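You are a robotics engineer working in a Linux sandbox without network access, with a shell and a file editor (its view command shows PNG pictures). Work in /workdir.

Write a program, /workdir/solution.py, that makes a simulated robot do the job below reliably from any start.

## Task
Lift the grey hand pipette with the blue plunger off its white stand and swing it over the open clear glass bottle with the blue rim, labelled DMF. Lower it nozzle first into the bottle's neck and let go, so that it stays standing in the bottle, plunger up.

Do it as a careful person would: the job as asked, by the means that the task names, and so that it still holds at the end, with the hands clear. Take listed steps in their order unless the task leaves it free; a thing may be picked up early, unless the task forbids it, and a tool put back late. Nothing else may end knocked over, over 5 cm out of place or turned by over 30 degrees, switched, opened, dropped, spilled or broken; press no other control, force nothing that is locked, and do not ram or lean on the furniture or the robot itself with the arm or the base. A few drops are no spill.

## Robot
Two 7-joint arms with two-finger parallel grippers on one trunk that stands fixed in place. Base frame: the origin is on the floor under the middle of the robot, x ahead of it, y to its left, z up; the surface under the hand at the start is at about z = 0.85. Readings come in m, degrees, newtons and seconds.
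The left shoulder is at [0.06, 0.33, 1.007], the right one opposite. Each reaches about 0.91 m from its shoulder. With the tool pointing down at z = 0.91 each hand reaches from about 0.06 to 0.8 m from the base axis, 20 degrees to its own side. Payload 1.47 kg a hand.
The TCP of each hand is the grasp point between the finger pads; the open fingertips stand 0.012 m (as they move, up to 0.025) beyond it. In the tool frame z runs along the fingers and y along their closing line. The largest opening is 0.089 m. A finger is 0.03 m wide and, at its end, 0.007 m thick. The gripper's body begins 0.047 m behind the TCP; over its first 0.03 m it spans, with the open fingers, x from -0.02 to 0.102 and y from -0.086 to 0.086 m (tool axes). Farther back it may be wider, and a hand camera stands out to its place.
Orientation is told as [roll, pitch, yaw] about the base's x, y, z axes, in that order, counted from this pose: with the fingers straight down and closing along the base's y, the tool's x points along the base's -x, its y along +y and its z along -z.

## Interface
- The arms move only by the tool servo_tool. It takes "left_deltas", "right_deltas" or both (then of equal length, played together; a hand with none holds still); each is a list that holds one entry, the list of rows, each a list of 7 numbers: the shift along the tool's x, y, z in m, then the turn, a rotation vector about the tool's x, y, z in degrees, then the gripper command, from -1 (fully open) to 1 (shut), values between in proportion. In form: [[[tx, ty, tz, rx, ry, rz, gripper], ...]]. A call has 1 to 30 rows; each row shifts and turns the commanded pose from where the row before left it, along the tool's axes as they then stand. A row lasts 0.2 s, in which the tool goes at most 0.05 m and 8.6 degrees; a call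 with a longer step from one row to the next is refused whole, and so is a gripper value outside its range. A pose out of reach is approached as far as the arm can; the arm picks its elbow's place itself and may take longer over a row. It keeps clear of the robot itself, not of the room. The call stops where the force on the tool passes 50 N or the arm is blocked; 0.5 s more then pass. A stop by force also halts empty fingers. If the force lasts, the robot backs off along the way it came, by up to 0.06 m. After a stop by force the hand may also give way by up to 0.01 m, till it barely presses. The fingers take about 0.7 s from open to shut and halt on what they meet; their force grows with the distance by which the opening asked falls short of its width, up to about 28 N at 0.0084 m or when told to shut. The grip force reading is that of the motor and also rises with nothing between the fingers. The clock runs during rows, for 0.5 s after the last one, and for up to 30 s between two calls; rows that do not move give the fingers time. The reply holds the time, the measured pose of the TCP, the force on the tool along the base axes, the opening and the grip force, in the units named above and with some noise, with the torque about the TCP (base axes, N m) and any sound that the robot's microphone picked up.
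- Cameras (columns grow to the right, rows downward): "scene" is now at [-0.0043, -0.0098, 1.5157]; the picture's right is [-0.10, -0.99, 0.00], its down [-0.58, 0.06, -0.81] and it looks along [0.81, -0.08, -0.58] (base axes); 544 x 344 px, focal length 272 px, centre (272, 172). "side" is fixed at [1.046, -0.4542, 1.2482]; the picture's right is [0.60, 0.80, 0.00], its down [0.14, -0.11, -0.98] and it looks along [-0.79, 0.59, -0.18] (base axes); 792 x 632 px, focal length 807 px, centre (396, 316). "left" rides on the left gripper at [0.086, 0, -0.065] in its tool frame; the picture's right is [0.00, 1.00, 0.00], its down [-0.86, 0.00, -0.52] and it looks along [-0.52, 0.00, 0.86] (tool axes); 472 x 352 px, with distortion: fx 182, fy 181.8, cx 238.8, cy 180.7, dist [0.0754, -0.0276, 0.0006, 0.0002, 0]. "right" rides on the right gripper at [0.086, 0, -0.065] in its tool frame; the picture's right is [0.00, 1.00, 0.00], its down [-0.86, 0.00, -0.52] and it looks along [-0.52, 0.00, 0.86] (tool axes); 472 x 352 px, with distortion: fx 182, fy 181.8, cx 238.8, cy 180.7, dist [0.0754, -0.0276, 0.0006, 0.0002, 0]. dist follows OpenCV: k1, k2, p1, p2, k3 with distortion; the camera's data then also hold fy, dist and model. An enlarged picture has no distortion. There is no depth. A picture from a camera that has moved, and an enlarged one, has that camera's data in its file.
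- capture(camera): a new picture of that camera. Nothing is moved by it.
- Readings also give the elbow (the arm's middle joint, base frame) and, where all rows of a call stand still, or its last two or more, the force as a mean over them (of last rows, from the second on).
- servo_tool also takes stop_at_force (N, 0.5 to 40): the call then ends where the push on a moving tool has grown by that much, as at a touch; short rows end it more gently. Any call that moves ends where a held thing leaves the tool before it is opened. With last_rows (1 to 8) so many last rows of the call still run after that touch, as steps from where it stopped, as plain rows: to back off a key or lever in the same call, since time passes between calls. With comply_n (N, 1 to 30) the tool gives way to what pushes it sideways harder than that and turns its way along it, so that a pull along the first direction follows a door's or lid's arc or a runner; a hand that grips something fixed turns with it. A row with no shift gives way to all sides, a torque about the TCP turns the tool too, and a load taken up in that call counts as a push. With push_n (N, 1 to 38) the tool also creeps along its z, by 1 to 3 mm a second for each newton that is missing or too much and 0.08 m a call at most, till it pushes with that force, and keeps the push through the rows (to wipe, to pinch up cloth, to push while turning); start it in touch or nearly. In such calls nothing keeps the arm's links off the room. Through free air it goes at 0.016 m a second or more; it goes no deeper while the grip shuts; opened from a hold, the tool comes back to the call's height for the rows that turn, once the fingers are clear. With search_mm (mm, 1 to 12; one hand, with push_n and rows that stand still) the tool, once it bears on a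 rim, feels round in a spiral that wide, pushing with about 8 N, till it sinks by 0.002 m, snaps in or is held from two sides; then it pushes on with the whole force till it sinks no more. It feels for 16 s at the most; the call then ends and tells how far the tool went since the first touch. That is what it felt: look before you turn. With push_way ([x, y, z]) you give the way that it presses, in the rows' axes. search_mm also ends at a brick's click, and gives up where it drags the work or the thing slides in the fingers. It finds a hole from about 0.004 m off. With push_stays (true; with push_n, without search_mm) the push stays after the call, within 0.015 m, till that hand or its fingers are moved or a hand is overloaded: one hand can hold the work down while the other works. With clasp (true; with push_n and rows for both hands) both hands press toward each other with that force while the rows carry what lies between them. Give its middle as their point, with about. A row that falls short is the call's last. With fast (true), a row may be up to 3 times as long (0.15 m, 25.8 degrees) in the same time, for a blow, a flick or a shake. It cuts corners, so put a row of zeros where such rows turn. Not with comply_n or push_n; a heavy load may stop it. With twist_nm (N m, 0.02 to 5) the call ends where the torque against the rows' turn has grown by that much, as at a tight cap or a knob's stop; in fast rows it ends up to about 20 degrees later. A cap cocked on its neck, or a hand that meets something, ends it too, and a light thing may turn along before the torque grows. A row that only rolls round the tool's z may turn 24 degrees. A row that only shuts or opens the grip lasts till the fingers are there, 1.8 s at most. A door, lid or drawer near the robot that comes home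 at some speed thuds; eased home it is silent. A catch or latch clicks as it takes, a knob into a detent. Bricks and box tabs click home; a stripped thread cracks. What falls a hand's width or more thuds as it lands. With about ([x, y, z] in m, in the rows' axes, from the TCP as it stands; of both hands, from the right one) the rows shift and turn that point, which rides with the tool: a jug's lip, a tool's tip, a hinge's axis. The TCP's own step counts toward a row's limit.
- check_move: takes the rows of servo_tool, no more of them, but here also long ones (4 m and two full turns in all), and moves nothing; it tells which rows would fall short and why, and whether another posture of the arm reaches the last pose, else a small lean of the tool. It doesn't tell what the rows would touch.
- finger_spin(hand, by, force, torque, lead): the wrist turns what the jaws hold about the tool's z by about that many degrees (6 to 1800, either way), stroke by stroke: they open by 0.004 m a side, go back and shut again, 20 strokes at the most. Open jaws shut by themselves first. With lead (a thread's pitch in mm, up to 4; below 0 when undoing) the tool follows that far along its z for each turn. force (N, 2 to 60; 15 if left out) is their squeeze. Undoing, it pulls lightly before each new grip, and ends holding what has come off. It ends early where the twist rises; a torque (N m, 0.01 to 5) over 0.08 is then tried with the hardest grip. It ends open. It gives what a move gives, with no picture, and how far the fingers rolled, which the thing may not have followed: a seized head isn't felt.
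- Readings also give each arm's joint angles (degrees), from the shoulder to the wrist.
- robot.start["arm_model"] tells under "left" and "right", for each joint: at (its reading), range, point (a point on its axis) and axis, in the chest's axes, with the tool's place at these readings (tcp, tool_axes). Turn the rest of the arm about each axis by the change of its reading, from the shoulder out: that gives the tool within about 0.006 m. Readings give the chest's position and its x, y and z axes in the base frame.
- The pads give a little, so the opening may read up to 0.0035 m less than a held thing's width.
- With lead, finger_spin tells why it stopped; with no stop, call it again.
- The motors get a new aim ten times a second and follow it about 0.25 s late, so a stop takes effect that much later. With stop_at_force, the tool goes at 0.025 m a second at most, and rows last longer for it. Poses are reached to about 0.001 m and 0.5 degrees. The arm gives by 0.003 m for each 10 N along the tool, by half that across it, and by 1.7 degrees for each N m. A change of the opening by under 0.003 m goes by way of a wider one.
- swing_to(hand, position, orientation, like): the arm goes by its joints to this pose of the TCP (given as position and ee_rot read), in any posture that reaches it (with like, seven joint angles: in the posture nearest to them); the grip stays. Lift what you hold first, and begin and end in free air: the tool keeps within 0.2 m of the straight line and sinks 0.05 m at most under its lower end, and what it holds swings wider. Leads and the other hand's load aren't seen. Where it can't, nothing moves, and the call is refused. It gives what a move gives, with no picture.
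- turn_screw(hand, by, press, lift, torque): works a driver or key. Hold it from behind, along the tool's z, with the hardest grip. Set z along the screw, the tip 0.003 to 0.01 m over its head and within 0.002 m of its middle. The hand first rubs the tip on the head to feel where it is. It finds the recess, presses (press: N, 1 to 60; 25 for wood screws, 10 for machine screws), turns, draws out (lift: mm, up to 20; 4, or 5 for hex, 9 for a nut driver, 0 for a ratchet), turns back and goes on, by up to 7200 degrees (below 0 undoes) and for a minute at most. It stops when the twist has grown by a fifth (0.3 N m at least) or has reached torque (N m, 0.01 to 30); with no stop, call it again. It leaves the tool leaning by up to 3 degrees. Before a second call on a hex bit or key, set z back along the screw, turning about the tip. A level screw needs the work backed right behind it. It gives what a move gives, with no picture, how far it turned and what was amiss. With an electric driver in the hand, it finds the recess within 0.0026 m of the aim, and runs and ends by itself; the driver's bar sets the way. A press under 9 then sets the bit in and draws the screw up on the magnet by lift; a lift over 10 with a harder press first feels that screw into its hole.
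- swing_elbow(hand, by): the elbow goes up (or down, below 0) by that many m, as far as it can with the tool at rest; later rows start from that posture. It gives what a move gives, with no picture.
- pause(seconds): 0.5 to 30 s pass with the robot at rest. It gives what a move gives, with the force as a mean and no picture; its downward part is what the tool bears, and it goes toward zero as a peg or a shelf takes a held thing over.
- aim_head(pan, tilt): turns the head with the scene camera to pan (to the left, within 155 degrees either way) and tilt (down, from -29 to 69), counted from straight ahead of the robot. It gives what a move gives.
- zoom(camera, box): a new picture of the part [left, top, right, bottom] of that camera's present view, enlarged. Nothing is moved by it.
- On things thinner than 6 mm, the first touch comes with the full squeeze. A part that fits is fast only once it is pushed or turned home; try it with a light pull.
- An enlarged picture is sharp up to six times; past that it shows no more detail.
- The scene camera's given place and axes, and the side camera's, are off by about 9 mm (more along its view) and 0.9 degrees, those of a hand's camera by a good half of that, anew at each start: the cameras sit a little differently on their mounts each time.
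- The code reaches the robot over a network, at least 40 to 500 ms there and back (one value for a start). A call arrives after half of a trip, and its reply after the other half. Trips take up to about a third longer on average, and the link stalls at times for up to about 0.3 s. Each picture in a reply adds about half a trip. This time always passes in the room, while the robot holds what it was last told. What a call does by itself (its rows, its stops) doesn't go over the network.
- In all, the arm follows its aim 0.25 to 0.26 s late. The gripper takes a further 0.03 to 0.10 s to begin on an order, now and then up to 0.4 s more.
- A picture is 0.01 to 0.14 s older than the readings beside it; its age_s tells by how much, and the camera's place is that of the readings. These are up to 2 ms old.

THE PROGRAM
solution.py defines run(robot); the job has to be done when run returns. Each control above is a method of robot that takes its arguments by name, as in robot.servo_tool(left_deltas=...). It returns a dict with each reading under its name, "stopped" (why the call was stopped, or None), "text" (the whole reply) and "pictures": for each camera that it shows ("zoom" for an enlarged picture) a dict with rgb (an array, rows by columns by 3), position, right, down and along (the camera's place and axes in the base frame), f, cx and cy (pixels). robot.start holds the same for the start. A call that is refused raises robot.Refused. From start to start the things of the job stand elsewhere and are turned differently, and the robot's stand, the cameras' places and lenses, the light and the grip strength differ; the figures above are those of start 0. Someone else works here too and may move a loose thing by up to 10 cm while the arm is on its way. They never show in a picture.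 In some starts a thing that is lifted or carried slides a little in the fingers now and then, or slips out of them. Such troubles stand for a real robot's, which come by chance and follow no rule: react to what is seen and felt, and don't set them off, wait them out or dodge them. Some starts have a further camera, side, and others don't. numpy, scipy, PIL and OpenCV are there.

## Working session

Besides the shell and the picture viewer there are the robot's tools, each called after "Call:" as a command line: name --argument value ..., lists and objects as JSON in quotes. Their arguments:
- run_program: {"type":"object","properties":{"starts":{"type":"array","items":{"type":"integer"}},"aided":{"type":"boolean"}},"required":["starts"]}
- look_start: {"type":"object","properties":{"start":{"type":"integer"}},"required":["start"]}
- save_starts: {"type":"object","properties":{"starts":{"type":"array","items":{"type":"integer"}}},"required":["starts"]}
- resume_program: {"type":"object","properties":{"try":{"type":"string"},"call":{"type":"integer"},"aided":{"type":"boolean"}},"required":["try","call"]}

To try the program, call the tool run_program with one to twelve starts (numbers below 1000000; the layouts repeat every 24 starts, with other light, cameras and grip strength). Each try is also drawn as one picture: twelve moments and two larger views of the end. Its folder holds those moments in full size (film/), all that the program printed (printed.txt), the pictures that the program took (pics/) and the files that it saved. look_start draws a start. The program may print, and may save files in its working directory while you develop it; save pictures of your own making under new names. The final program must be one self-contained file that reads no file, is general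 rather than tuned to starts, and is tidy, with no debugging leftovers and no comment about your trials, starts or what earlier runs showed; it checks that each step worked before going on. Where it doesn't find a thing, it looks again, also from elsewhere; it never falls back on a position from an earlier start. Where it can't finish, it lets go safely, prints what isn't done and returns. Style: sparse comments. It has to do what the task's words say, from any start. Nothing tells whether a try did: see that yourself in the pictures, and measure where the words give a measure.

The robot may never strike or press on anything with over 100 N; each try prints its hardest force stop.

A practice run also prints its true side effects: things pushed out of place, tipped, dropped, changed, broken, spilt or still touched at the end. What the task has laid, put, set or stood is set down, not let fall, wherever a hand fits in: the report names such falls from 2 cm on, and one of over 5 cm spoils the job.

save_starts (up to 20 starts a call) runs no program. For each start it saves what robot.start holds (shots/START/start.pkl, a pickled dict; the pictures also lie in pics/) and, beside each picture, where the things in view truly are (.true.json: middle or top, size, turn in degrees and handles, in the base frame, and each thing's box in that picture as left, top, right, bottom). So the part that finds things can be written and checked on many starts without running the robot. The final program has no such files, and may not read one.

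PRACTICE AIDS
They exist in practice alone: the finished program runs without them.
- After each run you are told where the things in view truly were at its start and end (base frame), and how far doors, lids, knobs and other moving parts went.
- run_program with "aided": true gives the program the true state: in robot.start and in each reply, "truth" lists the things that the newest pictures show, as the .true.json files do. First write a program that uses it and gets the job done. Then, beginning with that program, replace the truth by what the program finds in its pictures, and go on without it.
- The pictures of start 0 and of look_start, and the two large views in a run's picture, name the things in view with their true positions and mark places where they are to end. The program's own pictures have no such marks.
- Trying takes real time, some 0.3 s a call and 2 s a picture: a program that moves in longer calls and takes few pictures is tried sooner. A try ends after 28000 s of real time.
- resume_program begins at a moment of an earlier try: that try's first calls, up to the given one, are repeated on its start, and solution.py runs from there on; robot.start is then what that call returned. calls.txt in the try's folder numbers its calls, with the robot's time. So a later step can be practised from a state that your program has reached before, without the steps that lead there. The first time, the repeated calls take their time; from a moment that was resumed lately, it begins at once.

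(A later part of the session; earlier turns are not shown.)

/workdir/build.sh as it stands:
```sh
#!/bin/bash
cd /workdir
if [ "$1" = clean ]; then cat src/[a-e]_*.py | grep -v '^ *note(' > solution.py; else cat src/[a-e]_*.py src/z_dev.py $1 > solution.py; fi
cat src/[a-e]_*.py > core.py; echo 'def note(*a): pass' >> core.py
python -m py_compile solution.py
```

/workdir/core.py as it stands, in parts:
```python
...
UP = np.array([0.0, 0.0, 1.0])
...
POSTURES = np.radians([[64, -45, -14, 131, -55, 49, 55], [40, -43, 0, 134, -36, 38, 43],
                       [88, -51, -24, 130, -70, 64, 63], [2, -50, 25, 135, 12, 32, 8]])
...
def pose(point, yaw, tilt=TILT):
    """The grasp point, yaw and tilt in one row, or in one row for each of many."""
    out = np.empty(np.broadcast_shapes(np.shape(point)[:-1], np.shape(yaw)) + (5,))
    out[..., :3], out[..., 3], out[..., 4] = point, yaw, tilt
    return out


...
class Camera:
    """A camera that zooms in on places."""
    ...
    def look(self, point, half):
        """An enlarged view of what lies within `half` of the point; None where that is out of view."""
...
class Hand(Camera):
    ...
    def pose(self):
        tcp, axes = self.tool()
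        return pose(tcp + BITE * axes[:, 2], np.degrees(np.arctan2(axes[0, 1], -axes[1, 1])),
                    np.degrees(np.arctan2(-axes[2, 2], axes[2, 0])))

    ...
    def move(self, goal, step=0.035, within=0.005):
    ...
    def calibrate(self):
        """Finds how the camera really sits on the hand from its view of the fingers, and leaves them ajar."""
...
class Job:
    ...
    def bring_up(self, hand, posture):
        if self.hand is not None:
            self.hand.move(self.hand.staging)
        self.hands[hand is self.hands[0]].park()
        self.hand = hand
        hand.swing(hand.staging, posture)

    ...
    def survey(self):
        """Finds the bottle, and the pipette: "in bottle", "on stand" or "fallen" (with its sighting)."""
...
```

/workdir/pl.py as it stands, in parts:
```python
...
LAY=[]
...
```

```bash
cd /workdir && cat src/c_plan.py src/d_robot.py
```

```text
# ---------------------------------------------------------------- planning

def tool_axes(yaw, tilt):
    """Tool axes with the fingers toward `yaw` and dipped by `tilt`, the camera on top."""
    yaw, tilt = np.broadcast_arrays(yaw, np.radians(tilt))
    cos, sin = np.cos(tilt)[..., None], np.sin(tilt)[..., None]
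    x, z = sin * heading(yaw) + cos * UP, cos * heading(yaw) - sin * UP
    return np.stack([x, np.cross(z, x), z], axis=-1)


def pose(point, yaw, tilt=TILT):
    """The grasp point, yaw and tilt in one row, or in one row for each of many."""
    out = np.empty(np.broadcast_shapes(np.shape(point)[:-1], np.shape(yaw)) + (5,))
    out[..., :3], out[..., 3], out[..., 4] = point, yaw, tilt
    return out


def at_height(poses, z):
    poses = poses.copy()
    poses[..., 2] = z
    return poses


def backed_off(poses, by):
    poses = poses.copy()
    poses[..., :3] -= by * tool_axes(poses[..., 3], poses[..., 4])[..., 2]
    return poses


def tcp_of(poses):
    return backed_off(poses, BITE)[..., :3], tool_axes(poses[..., 3], poses[..., 4])


def between(a, b, step, angle):
    d = np.abs(b - a)
    n = max(np.linalg.norm(d[..., :3], axis=-1).max() / step, d[..., 3:].sum(axis=-1).max() / angle)
    return np.linspace(a, b, int(n) + 2)[1:]


def finger_depth(tilt):
    """How far the shut fingers' lowest corner lies under the grasp point."""
    tilt = np.radians(tilt)
    return 0.015 * np.abs(np.cos(tilt)) + (fingertip(BODY_WIDTH) - BITE) * np.sin(tilt)


def fetch_route(stand, facing, yaw):
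    """Three poses to look from, the grasp, and the way over the fork's lips and up."""
    grasp, ahead = stand - GRIP_BELOW * UP, heading(yaw)
    out = pose(grasp - 0.054 * heading(facing) + 0.018 * UP, yaw)
    return [pose(grasp - 0.125 * ahead + 0.18 * UP, yaw, 20), pose(grasp - 0.11 * ahead + 0.05 * UP, yaw),
            pose(grasp - 0.06 * ahead + 0.012 * UP, yaw), pose(grasp, yaw),
            pose(grasp + 0.005 * UP, yaw), out, at_height(out, CARRY_HEIGHT)]


def delivery_route(rim, yaw, hold):
    """Over the bottle, down till the fingers nearly touch its rim, back and up."""
    down = pose(rim + (0.003 + finger_depth(hold.tilt)) * UP - hold.short * heading(yaw), yaw, hold.tilt)
    back = backed_off(down, 0.06)
    return [at_height(down, CARRY_HEIGHT), down, back, at_height(back, CARRY_HEIGHT)]


def bench_route(start, low, hover):
    """Turns the hand in free air, goes over the place at the height `hover`, and down to `low`."""
    turned = low.copy()
    turned[..., :3] = start[0], start[1], BENCH + 0.32
    return [(start + turned) / 2, turned, at_height(low, hover), low]


def bench_grasp(fallen, hold):
    """The pose that has this hold on a fallen pipette; past a tilt of 90 the camera faces the nozzle's way."""
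    yaw, slope = np.degrees([np.arctan2(fallen.axis[1], fallen.axis[0]), np.arcsin(fallen.axis[2])])
    yaw, tilt = (yaw + 180, hold.tilt - 90 + slope) if hold.tilt > 90 else (yaw, hold.tilt + 90 - slope)
    point = fallen.place - hold.below * fallen.axis
    point[2] = max(point[2], BENCH + 0.002 + finger_depth(tilt))
    return pose(point, yaw, tilt)


# Holds to try on a fallen pipette, best first. Only the first two suit the bottle.
BENCH_HOLDS = [Hold(TILT, 0.028), Hold(TILT, 0.04)] + [
    Hold(tilt, below) for below in (0.055, 0.03, 0.08) for tilt in (0.0, 180.0, -30.0, 150.0)]

# An obstacle; the first `spared` balls of the arm, counted from the held pipette on, may touch it.
Box = namedtuple("Box", "middle yaw half spared", defaults=(0,))
FINGER_BALLS, HAND_BALLS = 16, 19


def room_boxes(stand, on_bench=False):
    """The mast, the bench, and the labware beyond the stand."""
    return [Box(np.zeros(3), 0.0, [0.04, 0.04, 1.6]),
            Box(np.zeros(3), 0.0, [2, 2, BENCH + 0.01], FINGER_BALLS),
            Box(np.array([stand[0] + 1.05, 0, 0]), 0.0, [1, 2, BENCH + 0.125], HAND_BALLS if on_bench else 6)]


def stand_box(stand, facing):
    return Box(stand + 0.011 * heading(facing) - 0.11 * UP, facing, [0.035, 0.023, 0.115])


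def bottle_box(rim):
    return Box(rim - 0.07 * UP, 0.0, [0.025, 0.025, 0.07])


# The hand's yaw over the bottle, and how far the elbow is raised there.
DELIVERIES = np.array(list(product(np.arange(-120.0, 121.0, 10.0), (0.0, 0.06, 0.12))))


class Arm:
    """Kinematics of one arm, for many postures at a time."""

    def __init__(self, start, hand):
        model, self.side = start["arm_model"][hand], 1 if hand == "left" else -1
        chest, origin = np.array(start["chest axes"]), np.array(start["chest position"])
        self.zero, self.limits = np.radians(model["at"]), np.radians(model["range"])
        self.limits[3, 1] = np.radians(170)  # folded further, the wrist nears the shoulder
        self.points = np.array(model["point"]) @ chest + origin
        self.axes = unit(np.array(model["axis"]) @ chest)
        self.tcp = np.array(model["tcp"]) @ chest + origin
        self.tool = (np.array(model["tool_axes"]) @ chest).T

    def forward(self, q):
        r, t = np.tile(np.eye(3), (len(q), 1, 1)), np.zeros((len(q), 3))
        points, axes = [], []
        for point, axis, angle in zip(self.points, self.axes, (q - self.zero).T):
            points.append(r @ point + t)
            axes.append(r @ axis)
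            r = r @ turn(angle[:, None] * axis)
            t = points[-1] - r @ point
        return r @ self.tcp + t, r @ self.tool, np.stack(points, axis=1), np.stack(axes, axis=1)

    def solve(self, q, poses, elbow_height=None):
        """The postures that the servo finds from `q` on, and whether they reach the poses."""
        goal, goal_axes = tcp_of(poses)
        for _ in range(4 if elbow_height is None else 20):
            tcp, tool, points, axes = self.forward(q)
            twist = Rotation.from_matrix(goal_axes @ tool.swapaxes(1, 2)).as_rotvec()
            error = np.c_[goal - tcp, 0.3 * twist]
            jt = np.concatenate([np.cross(axes, tcp[:, None] - points), 0.3 * axes], axis=2)
            if elbow_height is not None:
                rise = np.cross(axes, points[:, 3:4] - points)[..., 2] * (np.arange(7) < 3)
                jt = np.dstack([jt, rise])
                error = np.c_[error, np.clip(elbow_height - points[:, 3, 2], -0.015, 0.015)]
            normal = jt.swapaxes(1, 2) @ jt + 1e-4 * np.eye(error.shape[1])
            step = (jt @ np.linalg.solve(normal, error[..., None]))[..., 0]
            q = q + step / np.maximum(1, np.abs(step).max(axis=1, keepdims=True) / 0.3)
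        return q, np.linalg.norm(error, axis=1) < 0.001

    def balls(self, q, width, hold):
        """Centres and radii of balls that cover the held pipette and the arm up to the elbow."""
        tcp, tool, points, axes = self.forward(q)
        tilt, below = np.reshape(np.radians(hold.tilt), (-1, 1)), np.reshape(hold.below, (-1, 1))
        along = below - np.linspace(-0.025, PIPETTE_LENGTH - 0.005, 6)
        load = np.dstack([along * np.cos(tilt), 0 * along, BITE - along * np.sin(tilt)])
        finger = [(0.002, 0.018, 0.006), (0.002, 0.0, 0.006), (0.005, -0.016, 0.008),
                  (0.019, -0.04, 0.015), (0.027, -0.063, 0.018)]
        body = [(0.08, 0, -0.07, 0.035), (0.01, 0, -0.095, 0.05), (0, 0, -0.15, 0.048),
                (0, 0, -0.2, 0.048), (0, 0, -0.255, 0.05)]
        hand = np.array([(0, side * (width / 2 + y), z, r) for y, z, r in finger for side in (-1, 1)] + body)
        # From the wrist back along the forearm, and out along the axes of wrist and elbow.
        links = np.array([(0, -0.03, 0, 0.045), (0, 0.055, 0, 0.04), (0.06, 0.06, 0, 0.035), (0.12, 0.04, 0, 0.04),
                          (0.18, 0, 0, 0.047), (0.26, 0, 0, 0.05), (0.33, 0, 0.075, 0.052), (0.33, 0, -0.02, 0.05)])
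        elbow = points[:, 3:4] + np.array([[-0.06], [0.075]]) * self.side * axes[:, 3:4]
        centres = [tcp[:, None] + part @ tool.swapaxes(1, 2) for part in (load, hand[:, :3])]
        centres += [points[:, 4:5] + self.side * links[:, :3] @ axes[:, [4, 5, 3]], elbow]
        return np.concatenate(centres, axis=1), np.r_[[0.008] * 6, hand[:, 3], links[:, 3], 0.052, 0.052]

    def follow(self, q, route, boxes, width, hold=Hold()):
        """The last postures along these routes, and the least room that each leaves (below 0: no way)."""
        room = np.full(len(q), 0.025)
        for a, b in zip(route, route[1:]):
            for poses in between(a, b, 0.04, 12):
                q, reached = self.solve(q, poses)
                slack = np.minimum(q - self.limits[:, 0], self.limits[:, 1] - q).min(axis=1)
                room = np.minimum(room, np.where(reached, 0.1 * slack, -1))
                centres, radii = self.balls(q, width, hold)
                for box in boxes:
                    beyond = np.abs((centres - box.middle) @ turn(np.radians(box.yaw) * UP)) - box.half
                    gaps = np.linalg.norm(np.maximum(beyond, 0), axis=2) - radii
                    room = np.minimum(room, gaps[:, box.spared:].min(axis=1))
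        return q, room

    def rate_deliveries(self, q, starts, boxes, rim, hold=Hold()):
        """For each posture, the merit of each of the DELIVERIES (below 0: no way)."""
        yaw, lift = np.tile(DELIVERIES, (len(q), 1)).T
        q, starts = q.repeat(len(DELIVERIES), 0), starts.repeat(len(DELIVERIES), 0)
        route = delivery_route(rim, yaw, hold)
        q, room = self.follow(q, [starts, route[0]], boxes, RELEASE_WIDTH, hold)
        q, raised = self.solve(q, route[0], self.forward(q)[2][:, 3, 2] + lift)
        room = np.minimum(room, self.follow(q, route, boxes, RELEASE_WIDTH, hold)[1])
        merit = room + 0.012 - 2e-5 * np.abs(yaw - starts[:, 3]) - 0.05 * lift
        return np.where(raised & (room > 0.003), merit, -1).reshape(-1, len(DELIVERIES))

    def plan_fetch(self, postures, start, stand, facing, rim):
        """The merit of the best way to do it all (below 0: none), its posture and its grasp yaw."""
        q, yaw = postures.repeat(3, 0), np.tile(facing + np.array([-18.0, 0.0, 18.0]), len(postures))
        route = [np.tile(start, (len(q), 1))] + fetch_route(stand, facing, yaw)
        q, room = self.follow(q, route, room_boxes(stand) + [bottle_box(rim)], APPROACH_WIDTH)
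        merits = self.rate_deliveries(q, route[-1], room_boxes(stand) + [stand_box(stand, facing)], rim)
        merit = merits.max(axis=1) + 2e-4 * (merits[:, DELIVERIES[:, 1] == 0] > 0).sum(axis=1)
        merit = np.where((room > 0.003) & (merit > 0), merit + room - 5e-5 * np.abs(yaw - facing), -1)
        best = merit.argmax()
        return merit[best], postures[best // 3], yaw[best]

    def plan_bench(self, posture, start, lows, holds, boxes):
        """For each low pose with its hold, the room on the best route there, and that route."""
        lap, hover = np.tile(list(product((0, -360), BENCH + np.array([0.28, 0.22, 0.16]))), (len(lows), 1)).T
        lows, holds = np.repeat(lows, 6, 0), np.repeat(holds, 6, 0)
        lows[:, 3] = start[3] + (lows[:, 3] - start[3]) % 360 + lap
        route = bench_route(start, lows, hover)
        _, room = self.follow(np.tile(posture, (len(lows), 1)), [np.tile(start, (len(lows), 1))] + route,
                              boxes, APPROACH_WIDTH, Hold(*holds.T))
        merit = room + 0.02 * hover - 1e-5 * np.abs(lows[:, 3] - start[3])
        best = merit.reshape(-1, 6).argmax(axis=1) + np.arange(0, len(lows), 6)
        return room[best], np.stack(route, axis=1)[best]


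# ---------------------------------------------------------------- the robot

class Link:
    """The robot with its latest readings."""

    def __init__(self, robot):
        self.robot, self.readings = robot, dict(robot.start)

    def call(self, control, **arguments):
        try:
            reply = getattr(self.robot, control)(**arguments)
        except self.robot.Refused as refusal:
            raise Setback(f"{control} was refused: {refusal}") from None
        self.readings.update(reply)
        return reply


class Camera:
    """A camera that zooms in on places."""

    def __init__(self, link, name):
        self.link, self.name = link, name
        self.lens = link.robot.start["pictures"][name]
        self.shift, self.twist = np.zeros(3), np.eye(3)
        self.calibrated = False

    def given_pose(self):
        return camera_pose(self.lens)

    def zoom(self, box):
        return self.link.call("zoom", camera=self.name, box=[int(v) for v in box])["pictures"]["zoom"]

    def look(self, point, half):
        """An enlarged view of what lies within `half` of the point; None where that is out of view."""
        position, axes = self.given_pose()
        x, y, depth = ((point - position) @ axes - self.shift) @ self.twist
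        height, width = self.lens["rgb"].shape[:2]
        if depth < 0.03:
            return None
        middle = np.array([self.lens["cx"], self.lens["cy"]]) + self.lens["f"] * np.array([x, y]) / depth
        if not (0 < middle[0] < width and 0 < middle[1] < height):
            return None
        size = np.clip(self.lens["f"] * half / depth, height / 12, height / 2) * np.array([width / height, 1])
        middle = np.clip(middle, size, [width, height] - size)
        picture = self.zoom([*(middle - size), *(middle + size)])
        position, axes = camera_pose(picture)
        return View(picture, position + axes @ self.shift, axes @ self.twist)

    def find(self, shape, around, half, sink=0.02, lean=1e-5, stances=None):
        """A sighting of the shape within about `half` of `around`, or None; by default upright at that height."""
        stances = stances or [(around[2], UP)]
        view = self.look(around, half)
        found = shape.search(view, stances) if view else []
        if half < 0.07:
            fits = [shape.fit(view, guess, sink, lean) for score, guess in found[:5] if score > 0.25]
            seen = max(fits, key=lambda fit: fit.met, default=None)
            note("find", self.name, shape is RIM, len(stances), found and found[0][0], *(seen or ()))
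            return seen if seen and seen.met > shape.least_met else None
        spots = []
        for score, guess in found:
            fresh = all(np.linalg.norm(view.project(guess.place) - view.project(spot)) > 15 for spot in spots)
            if score > 0.2 and fresh and np.linalg.norm(guess.place - around) < 2 * half:
                spots.append(guess.place)
        return surest(self.find(shape, spot, 0.05, sink, lean, stances) for spot in spots[:3])


class Head(Camera):
    def aim(self, pan, tilt):
        self.link.call("aim_head", pan=pan, tilt=tilt)
        self.lens = self.link.call("capture", camera=self.name)["pictures"][self.name]


class Hand(Camera):
    """An arm with its gripper and camera."""

    def __init__(self, link, name):
        super().__init__(link, name)
        self.side = 1 if name == "left" else -1
        self.arm = Arm(link.robot.start, name)
        self.command, self.hold = -1.0, Hold()
        self.mount = self.on_tool(self.lens)
        self.parking, self.parked = pose([0.28, 0.45 * self.side, 1.27], 180.0, 90.0), None
        self.staging = pose([0.43, 0.1 * self.side, 1.25], -15.0 * self.side, 30.0)
        self.lookout = pose([0.58, 0.32 * self.side, 1.25], -40.0 * self.side, 25.0)

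    def read(self, what):
        return np.array(self.link.readings[f"{self.name}_{what}"])

    def tool(self):
        axes = Rotation.from_euler("xyz", self.read("ee_rot"), degrees=True).as_matrix() * [-1, 1, -1]
        return self.read("position"), axes

    def on_tool(self, picture):
        (tcp, axes), (position, camera_axes) = self.tool(), camera_pose(picture)
        return axes.T @ (position - tcp), axes.T @ camera_axes

    def given_pose(self):
        tcp, axes = self.tool()
        return tcp + axes @ self.mount[0], axes @ self.mount[1]

    def pose(self):
        tcp, axes = self.tool()
        return pose(tcp + BITE * axes[:, 2], np.degrees(np.arctan2(axes[0, 1], -axes[1, 1])),
                    np.degrees(np.arctan2(-axes[2, 2], axes[2, 0])))

    def posture(self):
        return np.radians(self.read("joint angles"))[None]

    def holds(self):
        return self.command == 1 and abs(self.read("grip_width") - BODY_WIDTH) < 0.004

    def servo(self, rows, **options):
        return self.link.call("servo_tool", **{f"{self.name}_deltas": [rows]}, **options)["stopped"]

    def grip(self, width):
        self.command = float(1 - 2 * width / FULL_WIDTH)
        for _ in range(2):
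            if not self.servo([[0.0] * 6 + [self.command]] * 2):
                break

    def glide(self, goal, step, **options):
        """Goes straight toward the pose. Returns how far from it the hand ends."""
        start, (tcp, axes), rows = self.pose(), self.tool(), []
        start[3] += 360 * round((goal[3] - start[3]) / 360)
        for next_tcp, next_axes in zip(*tcp_of(between(start, goal, step, 6))):
            twist = Rotation.from_matrix(axes.T @ next_axes).as_rotvec(degrees=True)
            rows.append(np.r_[(next_tcp - tcp) @ axes, twist, self.command].tolist())
            tcp, axes = next_tcp, next_axes
        rows += [[0.0] * 6 + [self.command]] * 2
        for first in range(0, len(rows), 30):
            if self.servo(rows[first:first + 30], **options):
                break
        return np.linalg.norm(self.pose()[:3] - goal[:3])

    def move(self, goal, step=0.035, within=0.005):
        held = self.holds()
        for _ in range(2):
            off = self.glide(goal, step)
            if held and not self.holds():
                raise Setback("the pipette slipped out of the fingers")
            if off < within or self.link.readings["stopped"]:
                break
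        if off > 0.01:
            raise Setback(f"the {self.name} hand stopped {off:.3f} m short")

    def swing(self, goal, posture):
        tcp, axes = tcp_of(goal)
        angles = Rotation.from_matrix(axes * [-1, 1, -1]).as_euler("xyz", degrees=True)
        self.link.call("swing_to", hand=self.name, position=tcp.tolist(), orientation=angles.tolist(),
                       like=np.degrees(posture).tolist())
        if np.linalg.norm(self.pose()[:3] - goal[:3]) > 0.02:
            raise Setback(f"the {self.name} arm did not finish its swing")

    def inspect(self):
        """Measures how the upright pipette sits in the fingers. Returns its sighting."""
        here, (_, axes) = self.pose(), self.tool()
        stances = [(here[2] + self.hold.below - slid, UP) for slid in (-0.008, 0, 0.008, 0.016)]
        stances += [(here[2] + self.hold.below, turn(lean * axes[:, 1]) @ UP) for lean in (-0.3, -0.15, 0.15, 0.3)]
        seen = self.find(HEAD, here[:3] + (self.hold.below + 0.005) * UP, 0.042, lean=0.2, stances=stances)
        if not seen or not self.holds():
            raise Setback("the pipette was not seen in the fingers")
        offset = seen.place - here[:3]
        self.hold = Hold(np.degrees(np.arctan2(-seen.axis @ axes[:, 2], seen.axis @ axes[:, 0])),
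                         offset @ seen.axis, offset @ np.cross(axes[:, 1], -seen.axis))
        note("hold", *self.hold)
        return seen

    def park(self):
        """Takes the hand out of the head's view and the other arm's way."""
        if self.parked is None:
            self.command = 0.8
            self.move(self.parking, 0.045)
            self.parked = self.posture()[0]
        elif np.linalg.norm(self.pose()[:3] - self.parking[:3]) > 0.05:
            self.swing(self.parking, self.parked)

    def calibrate(self):
        """Finds how the camera really sits on the hand from its view of the fingers, and leaves them ajar."""
        if self.calibrated:
            self.grip(APPROACH_WIDTH)
            return
        shots = []
        for width, span in ((FULL_WIDTH, 0.72), (APPROACH_WIDTH, 0.5)):
            self.grip(width)
            middle = np.array([self.lens["cx"], self.lens["cy"] + 0.36 * self.lens["f"]])
            size = span * self.lens["f"] * np.array([1, 0.72])
            shots.append((self.zoom([*(middle - size), *(middle + size)]), float(self.read("grip_width"))))
        self.mount = self.on_tool(shots[-1][0])
        position, axes, met = fit_mount(shots, *self.mount)
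        note("calibrate", met, (position - self.mount[0]) * 1e3)
        if met > 0.8:
            self.shift, self.twist = (position - self.mount[0]) @ self.mount[1], self.mount[1].T @ axes
            self.calibrated = True
```

```bash
cd /workdir && cat src/e_job.py src/z_dev.py src/y_*.py; cat lg.sh rect.py tp.py pl.py
```

```text
# ---------------------------------------------------------------- the job

class Job:
    def __init__(self, robot):
        self.link = Link(robot)
        self.head = Head(self.link, "scene")
        self.hands = [Hand(self.link, "left"), Hand(self.link, "right")]
        self.hand = None
        self.stand = self.rim = None
        self.facing = 0.0
        self.taken = False
        self.way_back = []
        self.delivery_doubts = np.zeros(len(DELIVERIES))
        self.hold_doubts = np.zeros(len(BENCH_HOLDS))

    def holding(self):
        return self.hand is not None and self.hand.holds()

    def bench_boxes(self):
        return room_boxes(self.stand, on_bench=True) + [stand_box(self.stand, self.facing), bottle_box(self.rim)]

    def delivery_merits(self, hand, posture, start):
        boxes = room_boxes(self.stand) + [stand_box(self.stand, self.facing)]
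        return hand.arm.rate_deliveries(posture, start[None], boxes, self.rim, hand.hold)[0]

    def bring_up(self, hand, posture):
        if self.hand is not None:
            self.hand.move(self.hand.staging)
        self.hands[hand is self.hands[0]].park()
        self.hand = hand
        hand.swing(hand.staging, posture)

    def withdraw(self):
        """Takes the working hand up into free air."""
        hand = self.hand
        if hand is None:
            return
        if not hand.holds():
            hand.grip(RELEASE_WIDTH if hand.command < 0 else APPROACH_WIDTH)
            if hand.pose()[2] < BENCH + 0.22:
                hand.glide(backed_off(hand.pose(), 0.06), 0.015, stop_at_force=10)
        while self.way_back:
            hand.move(self.way_back[-1], 0.025)
            self.way_back.pop()
        if hand.pose()[2] < CARRY_HEIGHT - 0.01:
            hand.move(at_height(hand.pose(), CARRY_HEIGHT))

    # ---- finding things

    def viewpoints(self):
        for hand in self.hands:
            hand.park()
        self.hand = None
        self.head.aim(0, 38)
        yield from (self.head, *self.hands)
        for hand in self.hands:
            self.bring_up(hand, POSTURES[0])
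            hand.calibrate()
            yield hand
            hand.move(hand.lookout)
            yield hand

    @staticmethod
    def scan(camera, shape, height, **options):
        return surest(camera.find(shape, np.array([x, y, BENCH + height]), 0.22, **options)
                      for x, y in product((0.65, 0.42), (0.0, 0.35, -0.35)))

    def seen_in_bottle(self, camera):
        rest = np.r_[self.rim[:2], BENCH + 0.003 + PIPETTE_LENGTH]
        seen = camera.find(HEAD, rest, 0.06, sink=0.01, lean=0.3)
        return bool(seen) and np.linalg.norm(seen.place - rest) < 0.03 and seen.axis[2] > 0.9

    def survey(self):
        """Finds the bottle, and the pipette: "in bottle", "on stand" or "fallen" (with its sighting)."""
        rim = hung = fallen = None
        for camera in self.viewpoints():
            rim = rim or self.scan(camera, RIM, RIM_HEIGHT)
            if rim:
                self.rim = np.r_[rim.place[:2], BENCH + RIM_HEIGHT]
            if self.taken:
                if self.seen_in_bottle(camera):
                    return "in bottle", None
                hung = hung or camera.find(HEAD, self.stand, 0.06)
                fallen = hung or fallen or self.scan(camera, HEAD, 0.02, lean=0.3, stances=FALLEN)
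            else:
                hung = hung or self.scan(camera, HEAD, FORK_HEIGHT)
            if rim and hung:
                self.stand = np.r_[hung.place[:2], BENCH + FORK_HEIGHT]
                return "on stand", None
            if rim and fallen:
                return "fallen", fallen
        raise NotFound("the pipette was not found" if rim else "the bottle was not found")

    def measure_bottle(self, half):
        """Measures the rim with the working hand's camera. Returns how far it was from where it was expected."""
        seen = self.hand.find(RIM, self.rim, half, sink=0.002 if half > 0.07 else 0.001)
        if not seen:
            return np.inf
        shift, self.rim = np.linalg.norm(seen.place - self.rim), seen.place
        return shift

    def seek_bottle(self):
        """Finds the bottle anew while the pipette is carried."""
        hand = self.hand
        self.withdraw()
        for y in (None, 0.15 * hand.side, -0.05 * hand.side):
            if y is not None:
                hand.move(pose([0.45, y, CARRY_HEIGHT], 0.0, hand.hold.tilt))
            if self.measure_bottle(0.14) < np.inf:
                return
            for camera in (self.head, self.hands[hand is self.hands[0]]):
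                seen = self.scan(camera, RIM, RIM_HEIGHT)
                if seen:
                    self.rim = np.r_[seen.place[:2], BENCH + RIM_HEIGHT]
                    return
        raise NotFound("the bottle was not found")

    def confirm_bottle(self, within):
        shift = self.measure_bottle(0.05)
        if shift == np.inf:
            self.seek_bottle()
        if shift > within:
            raise Setback("the bottle is not where it was")

    # ---- from the stand

    def choose_arm(self):
        """Brings up the arm that does the job with the most room. Returns the grasp yaw and whether it swung."""
        things = self.stand, self.facing, self.rim
        if self.hand is not None:
            stay, _, stay_yaw = self.hand.arm.plan_fetch(self.hand.posture(), self.hand.pose(), *things)
            note("stay", stay, stay_yaw)
            if stay > 0.045:
                return stay_yaw, False
        plans = [hand.arm.plan_fetch(POSTURES, hand.staging, *things) for hand in self.hands]
        best = int(plans[1][0] > plans[0][0] + 0.003)
        merit, posture, yaw = plans[best]
        note("plans", [(round(float(p[0]), 4), int(np.degrees(p[1][0]).round()), float(p[2])) for p in plans])
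        if self.hand is not None and stay > max(0, merit - 0.012):
            return stay_yaw, False
        if merit < 0:
            raise Setback("neither arm can take the pipette to the bottle")
        self.bring_up(self.hands[best], posture)
        return yaw, True

    def study(self, yaw):
        """Measures stand and bottle from above the stand's front."""
        hand = self.hand
        hand.move(fetch_route(self.stand, self.facing, yaw)[0])
        hand.calibrate()
        seen = hand.find(HEAD, self.stand, 0.15)
        if not seen:
            raise Setback("the pipette was not seen on its stand")
        self.stand = seen.place
        facing, met = plate_yaw(hand.look(self.stand - 0.2 * UP, 0.12), self.stand)
        note("facing", facing, met)
        if met > 0.6:
            self.facing = facing
        self.measure_bottle(0.14)

    def take(self):
        yaw, _ = self.choose_arm()
        for _ in range(3):
            self.study(yaw)
            yaw, swung = self.choose_arm()
            if not swung:
                break
        else:
            raise Setback("no arm suits the stand and the bottle")
        hand = self.hand
        for stage, step, within in ((1, 0.035, 0.005), (2, 0.025, 0.003), (3, 0.012, 0.0012)):
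            hand.move(fetch_route(self.stand, self.facing, yaw)[stage], step, within)
            seen = hand.find(HEAD, self.stand, 0.05)
            if not seen or np.linalg.norm(seen.place - self.stand) > 0.006:
                raise Setback("the pipette is not where it was")
            self.stand = seen.place
        *_, grasp, lifted, out, up = fetch_route(self.stand, self.facing, yaw)
        hand.grip(0)
        hand.hold = Hold()
        try:
            if not hand.holds():
                raise Setback("the fingers did not close on the pipette")
            hand.move(lifted, within=0.0015)
            if hand.inspect().place[2] < self.stand[2] + 0.003:
                raise Setback("the pipette did not come up with the fingers")
        except Setback:
            hand.glide(grasp, 0.01)
            hand.grip(APPROACH_WIDTH)
            raise
        self.taken = True
        hand.move(out, 0.015)
        hand.move(up)

    # ---- from and to the bench

    def plan_pick(self, hand, posture, start, fallen):
        """The cost of the best hold that this arm can get on the fallen pipette, its number and the route."""
        lows = [bench_grasp(fallen, hold) for hold in BENCH_HOLDS]
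        room, routes = hand.arm.plan_bench(posture, start, lows, BENCH_HOLDS, self.bench_boxes())
        cost = np.where(room > 0.002, np.arange(len(lows)) + self.hold_doubts - 200 * room, np.inf)
        note("pick", hand.name, (room * 1e3).round())
        return cost.min(), cost.argmin(), routes[cost.argmin()]

    def find_fallen(self, fallen, half):
        seen = self.hand.find(HEAD, fallen.place, half, lean=0.3, stances=FALLEN + [(fallen.place[2], fallen.axis)])
        if not seen:
            raise Setback("the fallen pipette is not where it was")
        return seen

    def go_over(self, route):
        """Follows a bench route up to its hover, and notes the way back."""
        for goal in route[:-1]:
            self.way_back.append(self.hand.pose())
            self.hand.move(goal)
        self.way_back.append(route[-2])

    def pick_up(self, fallen):
        options = []
        for hand, posture in product(self.hands, POSTURES[:3]):
            hand.hold = Hold()
            delivers = self.delivery_merits(hand, posture[None], hand.staging).max() > 0
            options.append((self.plan_pick(hand, posture, hand.staging, fallen)[0] + 4 * (not delivers), hand, posture))
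        _, hand, posture = min(options, key=lambda option: option[0])
        self.bring_up(hand, posture)
        hand.calibrate()
        fallen = self.find_fallen(fallen, 0.1)
        self.measure_bottle(0.14)
        cost, number, route = self.plan_pick(hand, hand.posture(), hand.pose(), fallen)
        if cost == np.inf:
            raise Setback("the fallen pipette is out of reach")
        note("hold number", number, route[2])
        hand.hold = BENCH_HOLDS[number]
        self.hold_doubts[number] += 6
        self.go_over(route)
        fallen = self.find_fallen(fallen, 0.06)
        hand.move(at_height(bench_grasp(fallen, hand.hold), hand.pose()[2]), within=0.002)
        if hand.glide(bench_grasp(fallen, hand.hold), 0.01, stop_at_force=3) > 0.006:
            raise Setback("something is in the way of the fallen pipette")
        hand.grip(0)
        if not hand.holds():
            raise Setback("the fingers did not close on the fallen pipette")
        self.hold_doubts[:] = 0
        if number > 1:
            self.lay_down()
            raise Setback("the pipette had to be laid down for a better hold")
        self.withdraw()

    def lay_down(self):
        """Lays the held pipette on the free strip of the bench beside the stand."""
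        hand = self.hand
        del self.way_back[:2]
        while self.way_back:
            hand.move(self.way_back.pop(), 0.025)
        slope = np.radians(LYING_SLOPE)
        spots = [Sighting(self.stand * [1, 1, 0] + [-0.08, y + 0.07 * way, BENCH + COLLAR_RADIUS],
                          np.array([0, way * np.cos(slope), np.sin(slope)]))
                 for y in (0.22, 0.32, -0.22) for way in (1, -1)]
        lows = [bench_grasp(spot, hand.hold) for spot in spots]
        room, routes = hand.arm.plan_bench(hand.posture(), hand.pose(), lows, [hand.hold] * 6, self.bench_boxes())
        note("lay", room * 1e3)
        if room.max() < 0.002:
            raise Setback("there is no place to lay the pipette down")
        route = routes[(room - 0.001 * np.arange(6)).argmax()]
        self.go_over(route)
        if hand.glide(route[-1], 0.01, stop_at_force=3) > 0.012:
            raise Setback("the place for the pipette is not free")
        hand.grip(APPROACH_WIDTH)

    # ---- into the bottle

    def go_over_bottle(self):
        """Brings the pipette over the bottle in a posture that can lower it. Returns the hand's yaw."""
        hand = self.hand
        for over in (False, True, True):
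            merits = self.delivery_merits(hand, hand.posture(), hand.pose())
            if merits.max() < 0:
                break
            stays = over & (np.abs(DELIVERIES[:, 0] - hand.pose()[3]) < 3)
            best = np.where(merits > 0, merits - self.delivery_doubts + 0.005 * stays, -np.inf).argmax()
            yaw, lift = DELIVERIES[best]
            note("delivery", merits[best], yaw, lift)
            if stays[best]:
                if lift:
                    self.link.call("swing_elbow", hand=hand.name, by=lift)
                self.delivery_doubts += 0.005 * (np.abs(DELIVERIES[:, 0] - yaw) < 25) + 0.005 * (DELIVERIES[:, 1] <= lift)
                return yaw
            hand.move(delivery_route(self.rim, yaw, hand.hold)[0])
            self.confirm_bottle(0.02)
        self.lay_down()
        raise Setback(f"the {hand.name} arm cannot lower the pipette into the bottle")

    def put(self):
        hand = self.hand
        if abs(hand.pose()[4] - hand.hold.tilt) > 5:
            hand.move(pose(hand.pose()[:3], hand.pose()[3], hand.hold.tilt))
        hand.inspect()
        self.measure_bottle(0.14)
        yaw = self.go_over_bottle()
        hand.inspect()
        hand.move(at_height(delivery_route(self.rim, yaw, hand.hold)[0], self.rim[2] + 0.175), 0.025, 0.003)
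        self.confirm_bottle(0.004)
        hand.inspect()
        halfway = at_height(delivery_route(self.rim, yaw, hand.hold)[0], self.rim[2] + 0.10)
        if hand.glide(halfway, 0.015, stop_at_force=4) > 0.008:
            raise Setback("the nozzle did not enter the neck")
        self.confirm_bottle(0.004)
        _, down, back, up = delivery_route(self.rim, yaw, hand.hold)
        if hand.glide(down, 0.01, stop_at_force=4) > 0.012:
            raise Setback("the pipette did not go in")
        hand.grip(0.025)
        hand.grip(RELEASE_WIDTH)
        hand.move(back, 0.012)
        hand.move(up)
        if not self.seen_in_bottle(hand):
            raise Setback("the pipette was not seen standing in the bottle")

    def attempt(self):
        self.withdraw()
        if not self.holding():
            state, fallen = self.survey()
            if state == "in bottle":
                return
            if state == "on stand":
                self.take()
            else:
                self.pick_up(fallen)
        self.put()

    def run(self):
        patience = 10
        while patience > 0:
            try:
                self.attempt()
                print("Done: the pipette stands in the bottle.")
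                return
            except Setback as setback:
                print(f"Setback: {setback}.")
                patience -= setback.cost
        try:
            self.withdraw()
            if self.holding():
                self.lay_down()
                self.withdraw()
        except Setback as setback:
            print(f"Setback: {setback}.")
        print("Not done: the pipette does not stand in the bottle.")


def run(robot):
    Job(robot).run()


# ---- development wrapper
_LOG = open("log.txt", "w")
np.set_printoptions(precision=4, suppress=True, linewidth=220)


def note(*a):
    print("   #", *[round(float(x), 3) if isinstance(x, (float, np.floating)) else x for x in a], file=_LOG, flush=True)


_call = Link.call
_n = [0]


def _logged(self, control, **k):
    try:
        r = _call(self, control, **k)
    except Setback as e:
        print("REFUSED", e, file=_LOG, flush=True)
        raise
    _n[0] += 1
    h = k.get("hand") or ("left" if "left_deltas" in k else "right" if "right_deltas" in k else None)
    o = f"{_n[0]} t={r.get('clock')} {control} "
    if h and control != "check_move":
        o += f"{h[0]} {r.get(h+'_position')} {r.get(h+'_ee_rot')} q{np.round(r.get(h+'_joint angles')).astype(int).tolist()} F{r.get(h+'_contact_force')} w{r.get(h+'_grip_width')} {r.get(h+'_finger_force')} {r.get('stopped') or ''}"
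        o += " ".join(f" {a}={b}" for a, b in r.items() if "sound" in a or "micro" in a or "hear" in a)
    else:
        o += str(k)[:80]
    T = {t["name"]: t for t in r.get("truth", [])}
    if r.get("pictures"):
        o += " ".join(f" {n.split()[-1]}{T[n]['centre']}{T[n].get('tilt')}" for n in ("hand pipette", "glass bottle", "pipette stand") if n in T)
    print(o, file=_LOG, flush=True)
    if r.get("stopped"):
        print("   TEXT", r["text"][:600].replace("\n", " | "), file=_LOG, flush=True)
    return r


Link.call = _logged
_init = Setback.__init__
Setback.__init__ = lambda s, *a: (note("SETBACK", *a), _init(s, *a))[1]
_run = run


def run(robot):
    _run(robot)
    robot.aim_head(pan=150, tilt=-20)

# ---- dev: deliberate drop
_move = Hand.move
_st = {}
_take = Job.take


def _dmove(self, goal, *a, **k):
    if "rng" not in _st:
        _st["rng"] = np.random.default_rng(int(abs(self.link.robot.start["left_position"][0]) * 1e4))
        _st["leg"], _st["f"] = _st["rng"].choice([0, 1, 1]), _st["rng"].uniform(0.15, 1.0)
    if self.holds() and goal[2] > CARRY_HEIGHT - 0.001 and _st["leg"] >= 0:
        _st["leg"] -= 1
        if _st["leg"] < 0:
            p = self.pose()
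            self.glide(p + _st["f"] * (goal - p), 0.035)
            note("DROP at", self.pose())
            d = _st["rng"].normal(0, 0.004, 2).tolist()
            self.servo([[0, d[0], 0.004, 0, 0, 0, 0.3], [0, 2 * d[0], 0.008, 0, 0, 0, 0.1], [0] * 6 + [0.1], [0] * 6 + [0.1]])
            self.grip(0)
            raise Setback("dropped on purpose")
    return _move(self, goal, *a, **k)


Hand.move = _dmove

def run(robot):
    class H(Hand):
        def __init__(s, link):
            s.link, s.name, s.side, s.command = link, "left", 1, 1.0
    link = Link(robot); h = H(link)
    p = h.pose()
    h.glide(at_height(p, CARRY_HEIGHT), 0.035)
    link.call("capture", camera="left")

_fr = fetch_route
def fetch_route(stand, facing, yaw):
    r = _fr(stand, facing, yaw)
    if np.ndim(yaw) == 0:
        r[-1][4] = -10
    return r
_mv = Hand.move
def mv(self, goal, *a, **k):
    if goal[4] == -10:
        self.glide(pose(self.pose()[:3] + [-0.005, 0, 0.01], goal[3], -10), 0.035)
    _mv(self, goal, *a, **k)
Hand.move = mv

def run(robot):
    j = Job(robot)
    try:
        j.survey(); j.take()
        j.link.call("capture", camera=j.hand.name)
        for k in range(4):
            p = j.hand.pose(); p[1] += 0.2 * (-1) ** k; p[2] -= 0.1 * (-1) ** k
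            j.hand.move(p)
            j.link.call("capture", camera=j.hand.name)
    except Setback as e:
        print(e)
    j.link.call("capture", camera=j.hand.name)
#!/bin/bash
# compact log: lg.sh run_dir [from] [to]
grep -v ' zoom \| capture ' runs/$1/log.txt | sed -e 's/servo_tool //' -e 's/, /,/g' -e 's/  */ /g' | cut -c1-${4:-190} | sed -n "${2:-1},${3:-400}p"
from core import *
import json,glob,sys
from PIL import Image
from dat import mont
def rect(f,origin,u,v,ur,vr,K=5):
    cam=json.load(open(f[:-4]+'.json'));cam['rgb']=np.array(Image.open(f).convert('RGB'))
    V=View(cam,*camera_pose(cam))
    U,W=np.meshgrid(np.arange(ur[0],ur[1],1/K),np.arange(vr[1],vr[0],-1/K))
    P=origin+U[...,None]*1e-3*u+W[...,None]*1e-3*v
    d=(P-V.position)@V.axes;xy=d[...,:2]/d[...,2:]
    if cam.get('dist'):
        k1,k2=cam['dist'][:2];r2=(xy**2).sum(-1,keepdims=True);xy=xy*(1+k1*r2+k2*r2**2)
    uv=(V.centre+V.f*xy).astype(np.float32)
    im=cv2.remap(cam['rgb'],uv[...,0],uv[...,1],cv2.INTER_CUBIC)
    for a in range(ur[0],ur[1],10): cv2.line(im,((a-ur[0])*K,0),((a-ur[0])*K,im.shape[0]),(255,0,0) if a==0 else (255,200,0),1)
    for a in range(vr[0],vr[1],10): cv2.line(im,(0,(vr[1]-a)*K),(12,(vr[1]-a)*K),(255,0,0),2 if a==0 else 1)
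    return im
if __name__=='__main__':
    for f in sorted(glob.glob('shots/*/pics/*side.json'))[:12]:
        c=json.load(open(f));print(f,np.round(c['position'],2))
from core import *
from pl import LAY,st
import time
A=[Arm(st,h) for h in('left','right')]
for n,(S,B) in enumerate(LAY):
    t=time.time()
    print(n,[(lambda p:(round(float(p[0]),4),int(np.degrees(p[1][0])),int(p[2])))(a.plan_fetch(POSTURES,pose([.43,.1*s,1.25],-15.*s,30.),np.r_[S,1.0645],0.,np.r_[B,.992])) for a,s in zip(A,(1,-1))],round(time.time()-t,1))
import numpy as np,pickle,glob,json,time
from kin import *
np.set_printoptions(precision=3,suppress=True,linewidth=200)
LAY=[]
for s in range(24):
    T={}
    for f in glob.glob(f'shots/{s}/pics/*.true.json'):
        for t in json.load(open(f))['things']: T[t['name']]=t
    LAY.append((np.array((T.get('pipette stand') or T.get('hand pipette') or {'centre':[.55,-.17]})['centre'][:2]),np.array(T['glass bottle']['centre'][:2])))
st=pickle.load(open('shots/0/start.pkl','rb'))
def follow(a,q,poses):
    p0,r0=a.fk(q)[:2];Q=[]
    for p,r in poses:
        rv=Rot.from_matrix(r0.T@r).as_rotvec();n=int(max(1,np.ceil(np.linalg.norm(p-p0)/.04),np.ceil(np.linalg.norm(rv)/.14)))
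        for k in range(1,n+1):
            q,ok=a.ik(p0+(p-p0)*k/n,r0@Rot.from_rotvec(rv*k/n).as_matrix(),q,12)
            if not ok: return None
            Q.append(q)
        p0,r0=p,r
    return Q
def spheres(a,q,w):
    t,R,P,A=a.fk(q);h=w/2
    L=np.array([[0,s*(h+dy),z,r] for s in(-1,1) for dy,z,r in((-.004,.015,.013),(.0,-.005,.013),(.014,-.03,.02),(.023,-.06,.022))]+[[0,0,-.09,.055],[0,0,-.14,.05],[0,0,-.2,.05],[.07,0,-.08,.04]])
    C=np.vstack([t+L[:,:3]@R.T,P[4]+np.linspace(0,1,5)[:,None]*(P[3]-P[4])])
    return C,np.r_[L[:,3],[.055]*5]
def room(a,Q,w,S):
    c=1;low=2;jm=999
    for q in Q:
        C,r=spheres(a,q,w);d=np.maximum(np.abs(C-[S[0]+.011,S[1],.96])-[.035,.023,.109],0)
        c=min(c,(np.linalg.norm(d,axis=1)-r).min());low=min(low,(C[:,2]-r)[8:].min());jm=min(jm,np.degrees(np.minimum(q-a.rng[:,0],a.rng[:,1]-q)).min())
    return c,low,jm
if __name__=='__main__':
  for TH in (12,):
   for name,like in (('A',[91,-22,-22,106,119,-62,-114]),('B',[70,-22,-22,106,-60,60,50]),('C',[70,-22,-22,106,-10,10,20])):
    print(TH,name)
    for k,(S,B) in enumerate(LAY):
        if k not in (0,1,2,4,5,7,11,13,16,17,23): continue
        o=f'{k:2d}'
        for h,sg in(('left',1),('right',-1)):
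            a=Arm(st,h);q0,ok=a.ik(np.array([.42,.1*sg,1.25]),tool(-15*sg,30),np.radians(like))
            if k==0: print(h,ok,np.degrees(q0).round())
            best=None
            for gy in (-18*sg,):
                R=tool(gy,TH);G=np.r_[S,1.027]-R[:,2]*.012
                Q1=follow(a,q0,[(G-R[:,2]*.11+[0,0,.15],R),(G-R[:,2]*.07,R),(G,R),(G+[-.052,0,.006],R),(G+[-.052,0,.21],R)])
                if Q1 is None: continue
                _,l1,j1=room(a,Q1,.05,S)
                for by in np.arange(-100,31,10)*sg:
                    R=tool(by,TH);G=np.r_[B,1.013]-R[:,2]*.012
                    Q=follow(a,Q1[-1],[(G+[0,0,.22],R),(G,R),(G-R[:,2]*.08,R)])
                    if Q is None: continue
                    c,l,j=room(a,Q[-8:],.06,S);j=min(j,room(a,Q,.06,S)[2]);sc=min(c,.04)+min(j,20)*.001+min(l,.99)-abs(by-gy)*1e-4
                    if best is None or sc>best[0]: best=(sc,by,c,l,j,l1,j1)
            o+='  | '+(' none'.ljust(48) if best is None else 'yaw %4d c %.3f low %.3f j %3d ; low %.3f j %3d'%best[1:])
        print(o)
```

```bash
cd /workdir && python rect.py; ls runs | tail -20; ls shots | head -60; cat dat.py
```

```text
shots/0/pics/000_side.json [ 1.05 -0.45  1.25]
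shots/1/pics/000_side.json [ 1.   -0.34  1.28]
shots/10/pics/000_side.json [ 0.98 -0.6   1.29]
shots/11/pics/000_side.json [1.16 0.43 1.34]
shots/12/pics/000_side.json [1.25 0.27 1.4 ]
shots/13/pics/000_side.json [ 0.88 -0.72  1.29]
shots/14/pics/000_side.json [ 0.89 -0.66  1.24]
shots/15/pics/000_side.json [0.94 0.54 1.26]
shots/16/pics/000_side.json [0.85 0.6  1.3 ]
shots/17/pics/000_side.json [0.85 0.56 1.27]
shots/18/pics/000_side.json [ 1.   -0.5   1.27]
shots/19/pics/000_side.json [ 0.8  -0.67  1.25]
010_start17
011_start24
011_start27
011_start30
011_start33
012_start25
012_start28
012_start29
012_start31
012_start32
012_start34
013_start25
014_start25
015_start1014
015_start25
015_start34
016_start25
016_start34
017_start25
017_start34
0
1
10
11
12
13
14
15
16
17
18
19
2
20
21
22
23
3
4
5
6
7
8
9
import pickle,glob,numpy as np
from PIL import Image,ImageDraw
def load(pat='runs/007_*'):
    return {f.split('start')[1].split('/')[0]:pickle.load(open(f,'rb')) for f in sorted(glob.glob(pat+'/data.pkl'))}
def mont(ims,cols,w,out='pics/m.png',labels=None):
    ims=[Image.fromarray(np.ascontiguousarray(i)).convert('RGB') for i in ims]
    ims=[i.resize((w,int(i.height*w/i.width)),Image.LANCZOS) for i in ims]
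    h=max(i.height for i in ims);m=Image.new('RGB',(cols*w,h*((len(ims)+cols-1)//cols)))
    for k,i in enumerate(ims):
        if labels: ImageDraw.Draw(i).text((3,3),str(labels[k]),fill=(255,0,0))
        m.paste(i,((k%cols)*w,(k//cols)*h))
    m.save(out)
```

```bash
cd /workdir && cat > src/y_meas.py <<'EOF'

def run(robot):
    j = Job(robot)
    j.survey()
    side = Camera(j.link, "side")
    side.look(j.stand - 0.02 * UP, 0.06)
    side.look(j.stand - 0.1 * UP, 0.13)
    side.look(j.rim - 0.02 * UP, 0.05)
    side.look(j.rim - 0.07 * UP, 0.09)
    h = j.hands[0]
    j.bring_up(h, POSTURES[0]); h.calibrate()
    h.move(pose(j.stand + [0.0, 0.14, 0.15], -60, 10))
    h.move(pose(j.stand + [0.01, 0.10, 0.0], -88, 0))
    h.look(j.stand - 0.02 * UP, 0.06)
    h.look(j.stand - 0.08 * UP, 0.12)
    print(h.shift, h.twist)
    h.move(pose(j.stand + [0.0, 0.14, 0.15], -60, 10))
EOF
./build.sh src/y_meas.py; python -c "
from pl import *
for i,l in enumerate(LAY): print(i,l)"
```

```text
0 (array([ 0.5 , -0.07]), array([0.688, 0.023]))
1 (array([ 0.5 , -0.07]), array([0.561, 0.291]))
2 (array([ 0.5 , -0.17]), array([0.846, 0.124]))
3 (array([ 0.5 , -0.12]), array([0.72 , 0.022]))
4 (array([ 0.55, -0.12]), array([ 0.659, -0.132]))
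5 (array([ 0.5 , -0.17]), array([ 0.613, -0.086]))
6 (array([ 0.55, -0.07]), array([ 0.738, -0.039]))
7 (array([ 0.55, -0.17]), array([0.605, 0.191]))
8 (array([ 0.55, -0.12]), array([0.784, 0.007]))
9 (array([ 0.5 , -0.12]), array([ 0.688, -0.043]))
10 (array([ 0.55, -0.12]), array([ 0.748, -0.001]))
11 (array([ 0.5 , -0.17]), array([0.836, 0.031]))
12 (array([ 0.5 , -0.17]), array([0.843, 0.054]))
13 (array([ 0.55, -0.12]), array([ 0.677, -0.113]))
14 (array([ 0.5 , -0.07]), array([0.733, 0.035]))
15 (array([ 0.5 , -0.17]), array([ 0.722, -0.049]))
16 (array([ 0.5 , -0.17]), array([ 0.739, -0.173]))
17 (array([ 0.5 , -0.12]), array([ 0.677, -0.138]))
18 (array([ 0.5 , -0.12]), array([ 0.639, -0.05 ]))
19 (array([ 0.55, -0.12]), array([ 0.687, -0.044]))
20 (array([ 0.5 , -0.12]), array([ 0.672, -0.028]))
21 (array([ 0.5 , -0.17]), array([ 0.665, -0.077]))
22 (array([ 0.5 , -0.12]), array([0.731, 0.046]))
23 (array([ 0.5 , -0.12]), array([0.804, 0.227]))
```

Call:
run_program --starts '[19]' --aided true

```text
start 19: the program crashed; ended at 22 s after 19 calls; force stops 0; side effects: none; picture: runs/018_start19/film.png
truly, at the start (base frame, m): hand pipette middle [0.55, -0.12, 0.985], turned -90.0 degrees; glass bottle middle [0.687, -0.044, 0.921], turned 121.0 degrees; pipette plunger middle [0.55, -0.12, 1.096], slid to -0.0 (shut 0.0, open 0.014); pipette stand middle [0.55, -0.12, 0.959], turned -90.0 degrees; sample pot cap middle [0.669, 0.054, 0.901], turned -90.0 degrees; used pipette tip middle [0.617, 0.143, 0.853], turned -160.0 degrees; glass vial middle [0.72, 0.139, 0.943], turned -77.0 degrees; glass vial middle [0.72, 0.155, 0.943], turned -64.0 degrees; glass vial middle [0.72, 0.171, 0.943], turned -101.0 degrees; glass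 vial middle [0.72, 0.187, 0.943], turned -88.0 degrees; sample pot middle [0.669, 0.054, 0.877], turned -90.0 degrees; glass vial middle [0.72, 0.203, 0.943], turned -75.0 degrees; glass vial middle [0.72, 0.22, 0.943], turned -62.0 degrees; glass vial middle [0.72, 0.236, 0.943], turned -99.0 degrees; glass vial middle [0.72, 0.252, 0.943], turned -86.0 degrees; glass vial middle [0.741, 0.187, 0.943], turned -85.0 degrees
truly, at the end (base frame, m): hand pipette middle [0.55, -0.12, 0.985], turned -90.0 degrees; glass bottle middle [0.687, -0.044, 0.921], turned 121.0 degrees; pipette plunger middle [0.55, -0.12, 1.096], slid to -0.0 (shut 0.0, open 0.014); sample pot cap middle [0.669, 0.054, 0.901], turned -90.0 degrees; pipette stand middle [0.55, -0.12, 0.959], turned -90.0 degrees; sample pot middle [0.669, 0.054, 0.877], turned -90.0 degrees; glass vial middle [0.72, 0.139, 0.943], turned -77.0 degrees; glass vial middle [0.72, 0.155, 0.943], turned -64.0 degrees; glass vial middle [0.72, 0.171, 0.943], turned -101.0 degrees; used pipette tip middle [0.617, 0.143, 0.853], turned -160.0 degrees; glass vial middle [0.72, 0.187, 0.943], turned -88.0 degrees; glass vial middle [0.72, 0.203, 0.943], turned -75.0 degrees; glass vial middle [0.741, 0.187, 0.943], turned -85.0 degrees; glass vial middle [0.72, 0.22, 0.943], turned -62.0 degrees; glass vial middle [0.741, 0.203, 0.943], turned -72.0 degrees; glass vial middle [0.761, 0.187, 0.943], turned -82.0 degrees
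truly, parts that move: pipette plunger slides from 0 (shut) to 14 (open) mm: -0 at the start, -0 to -0 on the way, -0 at the end
Traceback (most recent call last):
  File "solution.py", line 1104, in run
    h.move(pose(j.stand + [0.01, 0.10, 0.0], -88, 0))
    ~~~~~~^^^^^^^^^^^^^^^^^^^^^^^^^^^^^^^^^^^^^^^^^^^
  File "solution.py", line 649, in move
    raise Setback(f"the {self.name} hand stopped {off:.3f} m short")
<run_path>.Setback: the left hand stopped 0.040 m short
```

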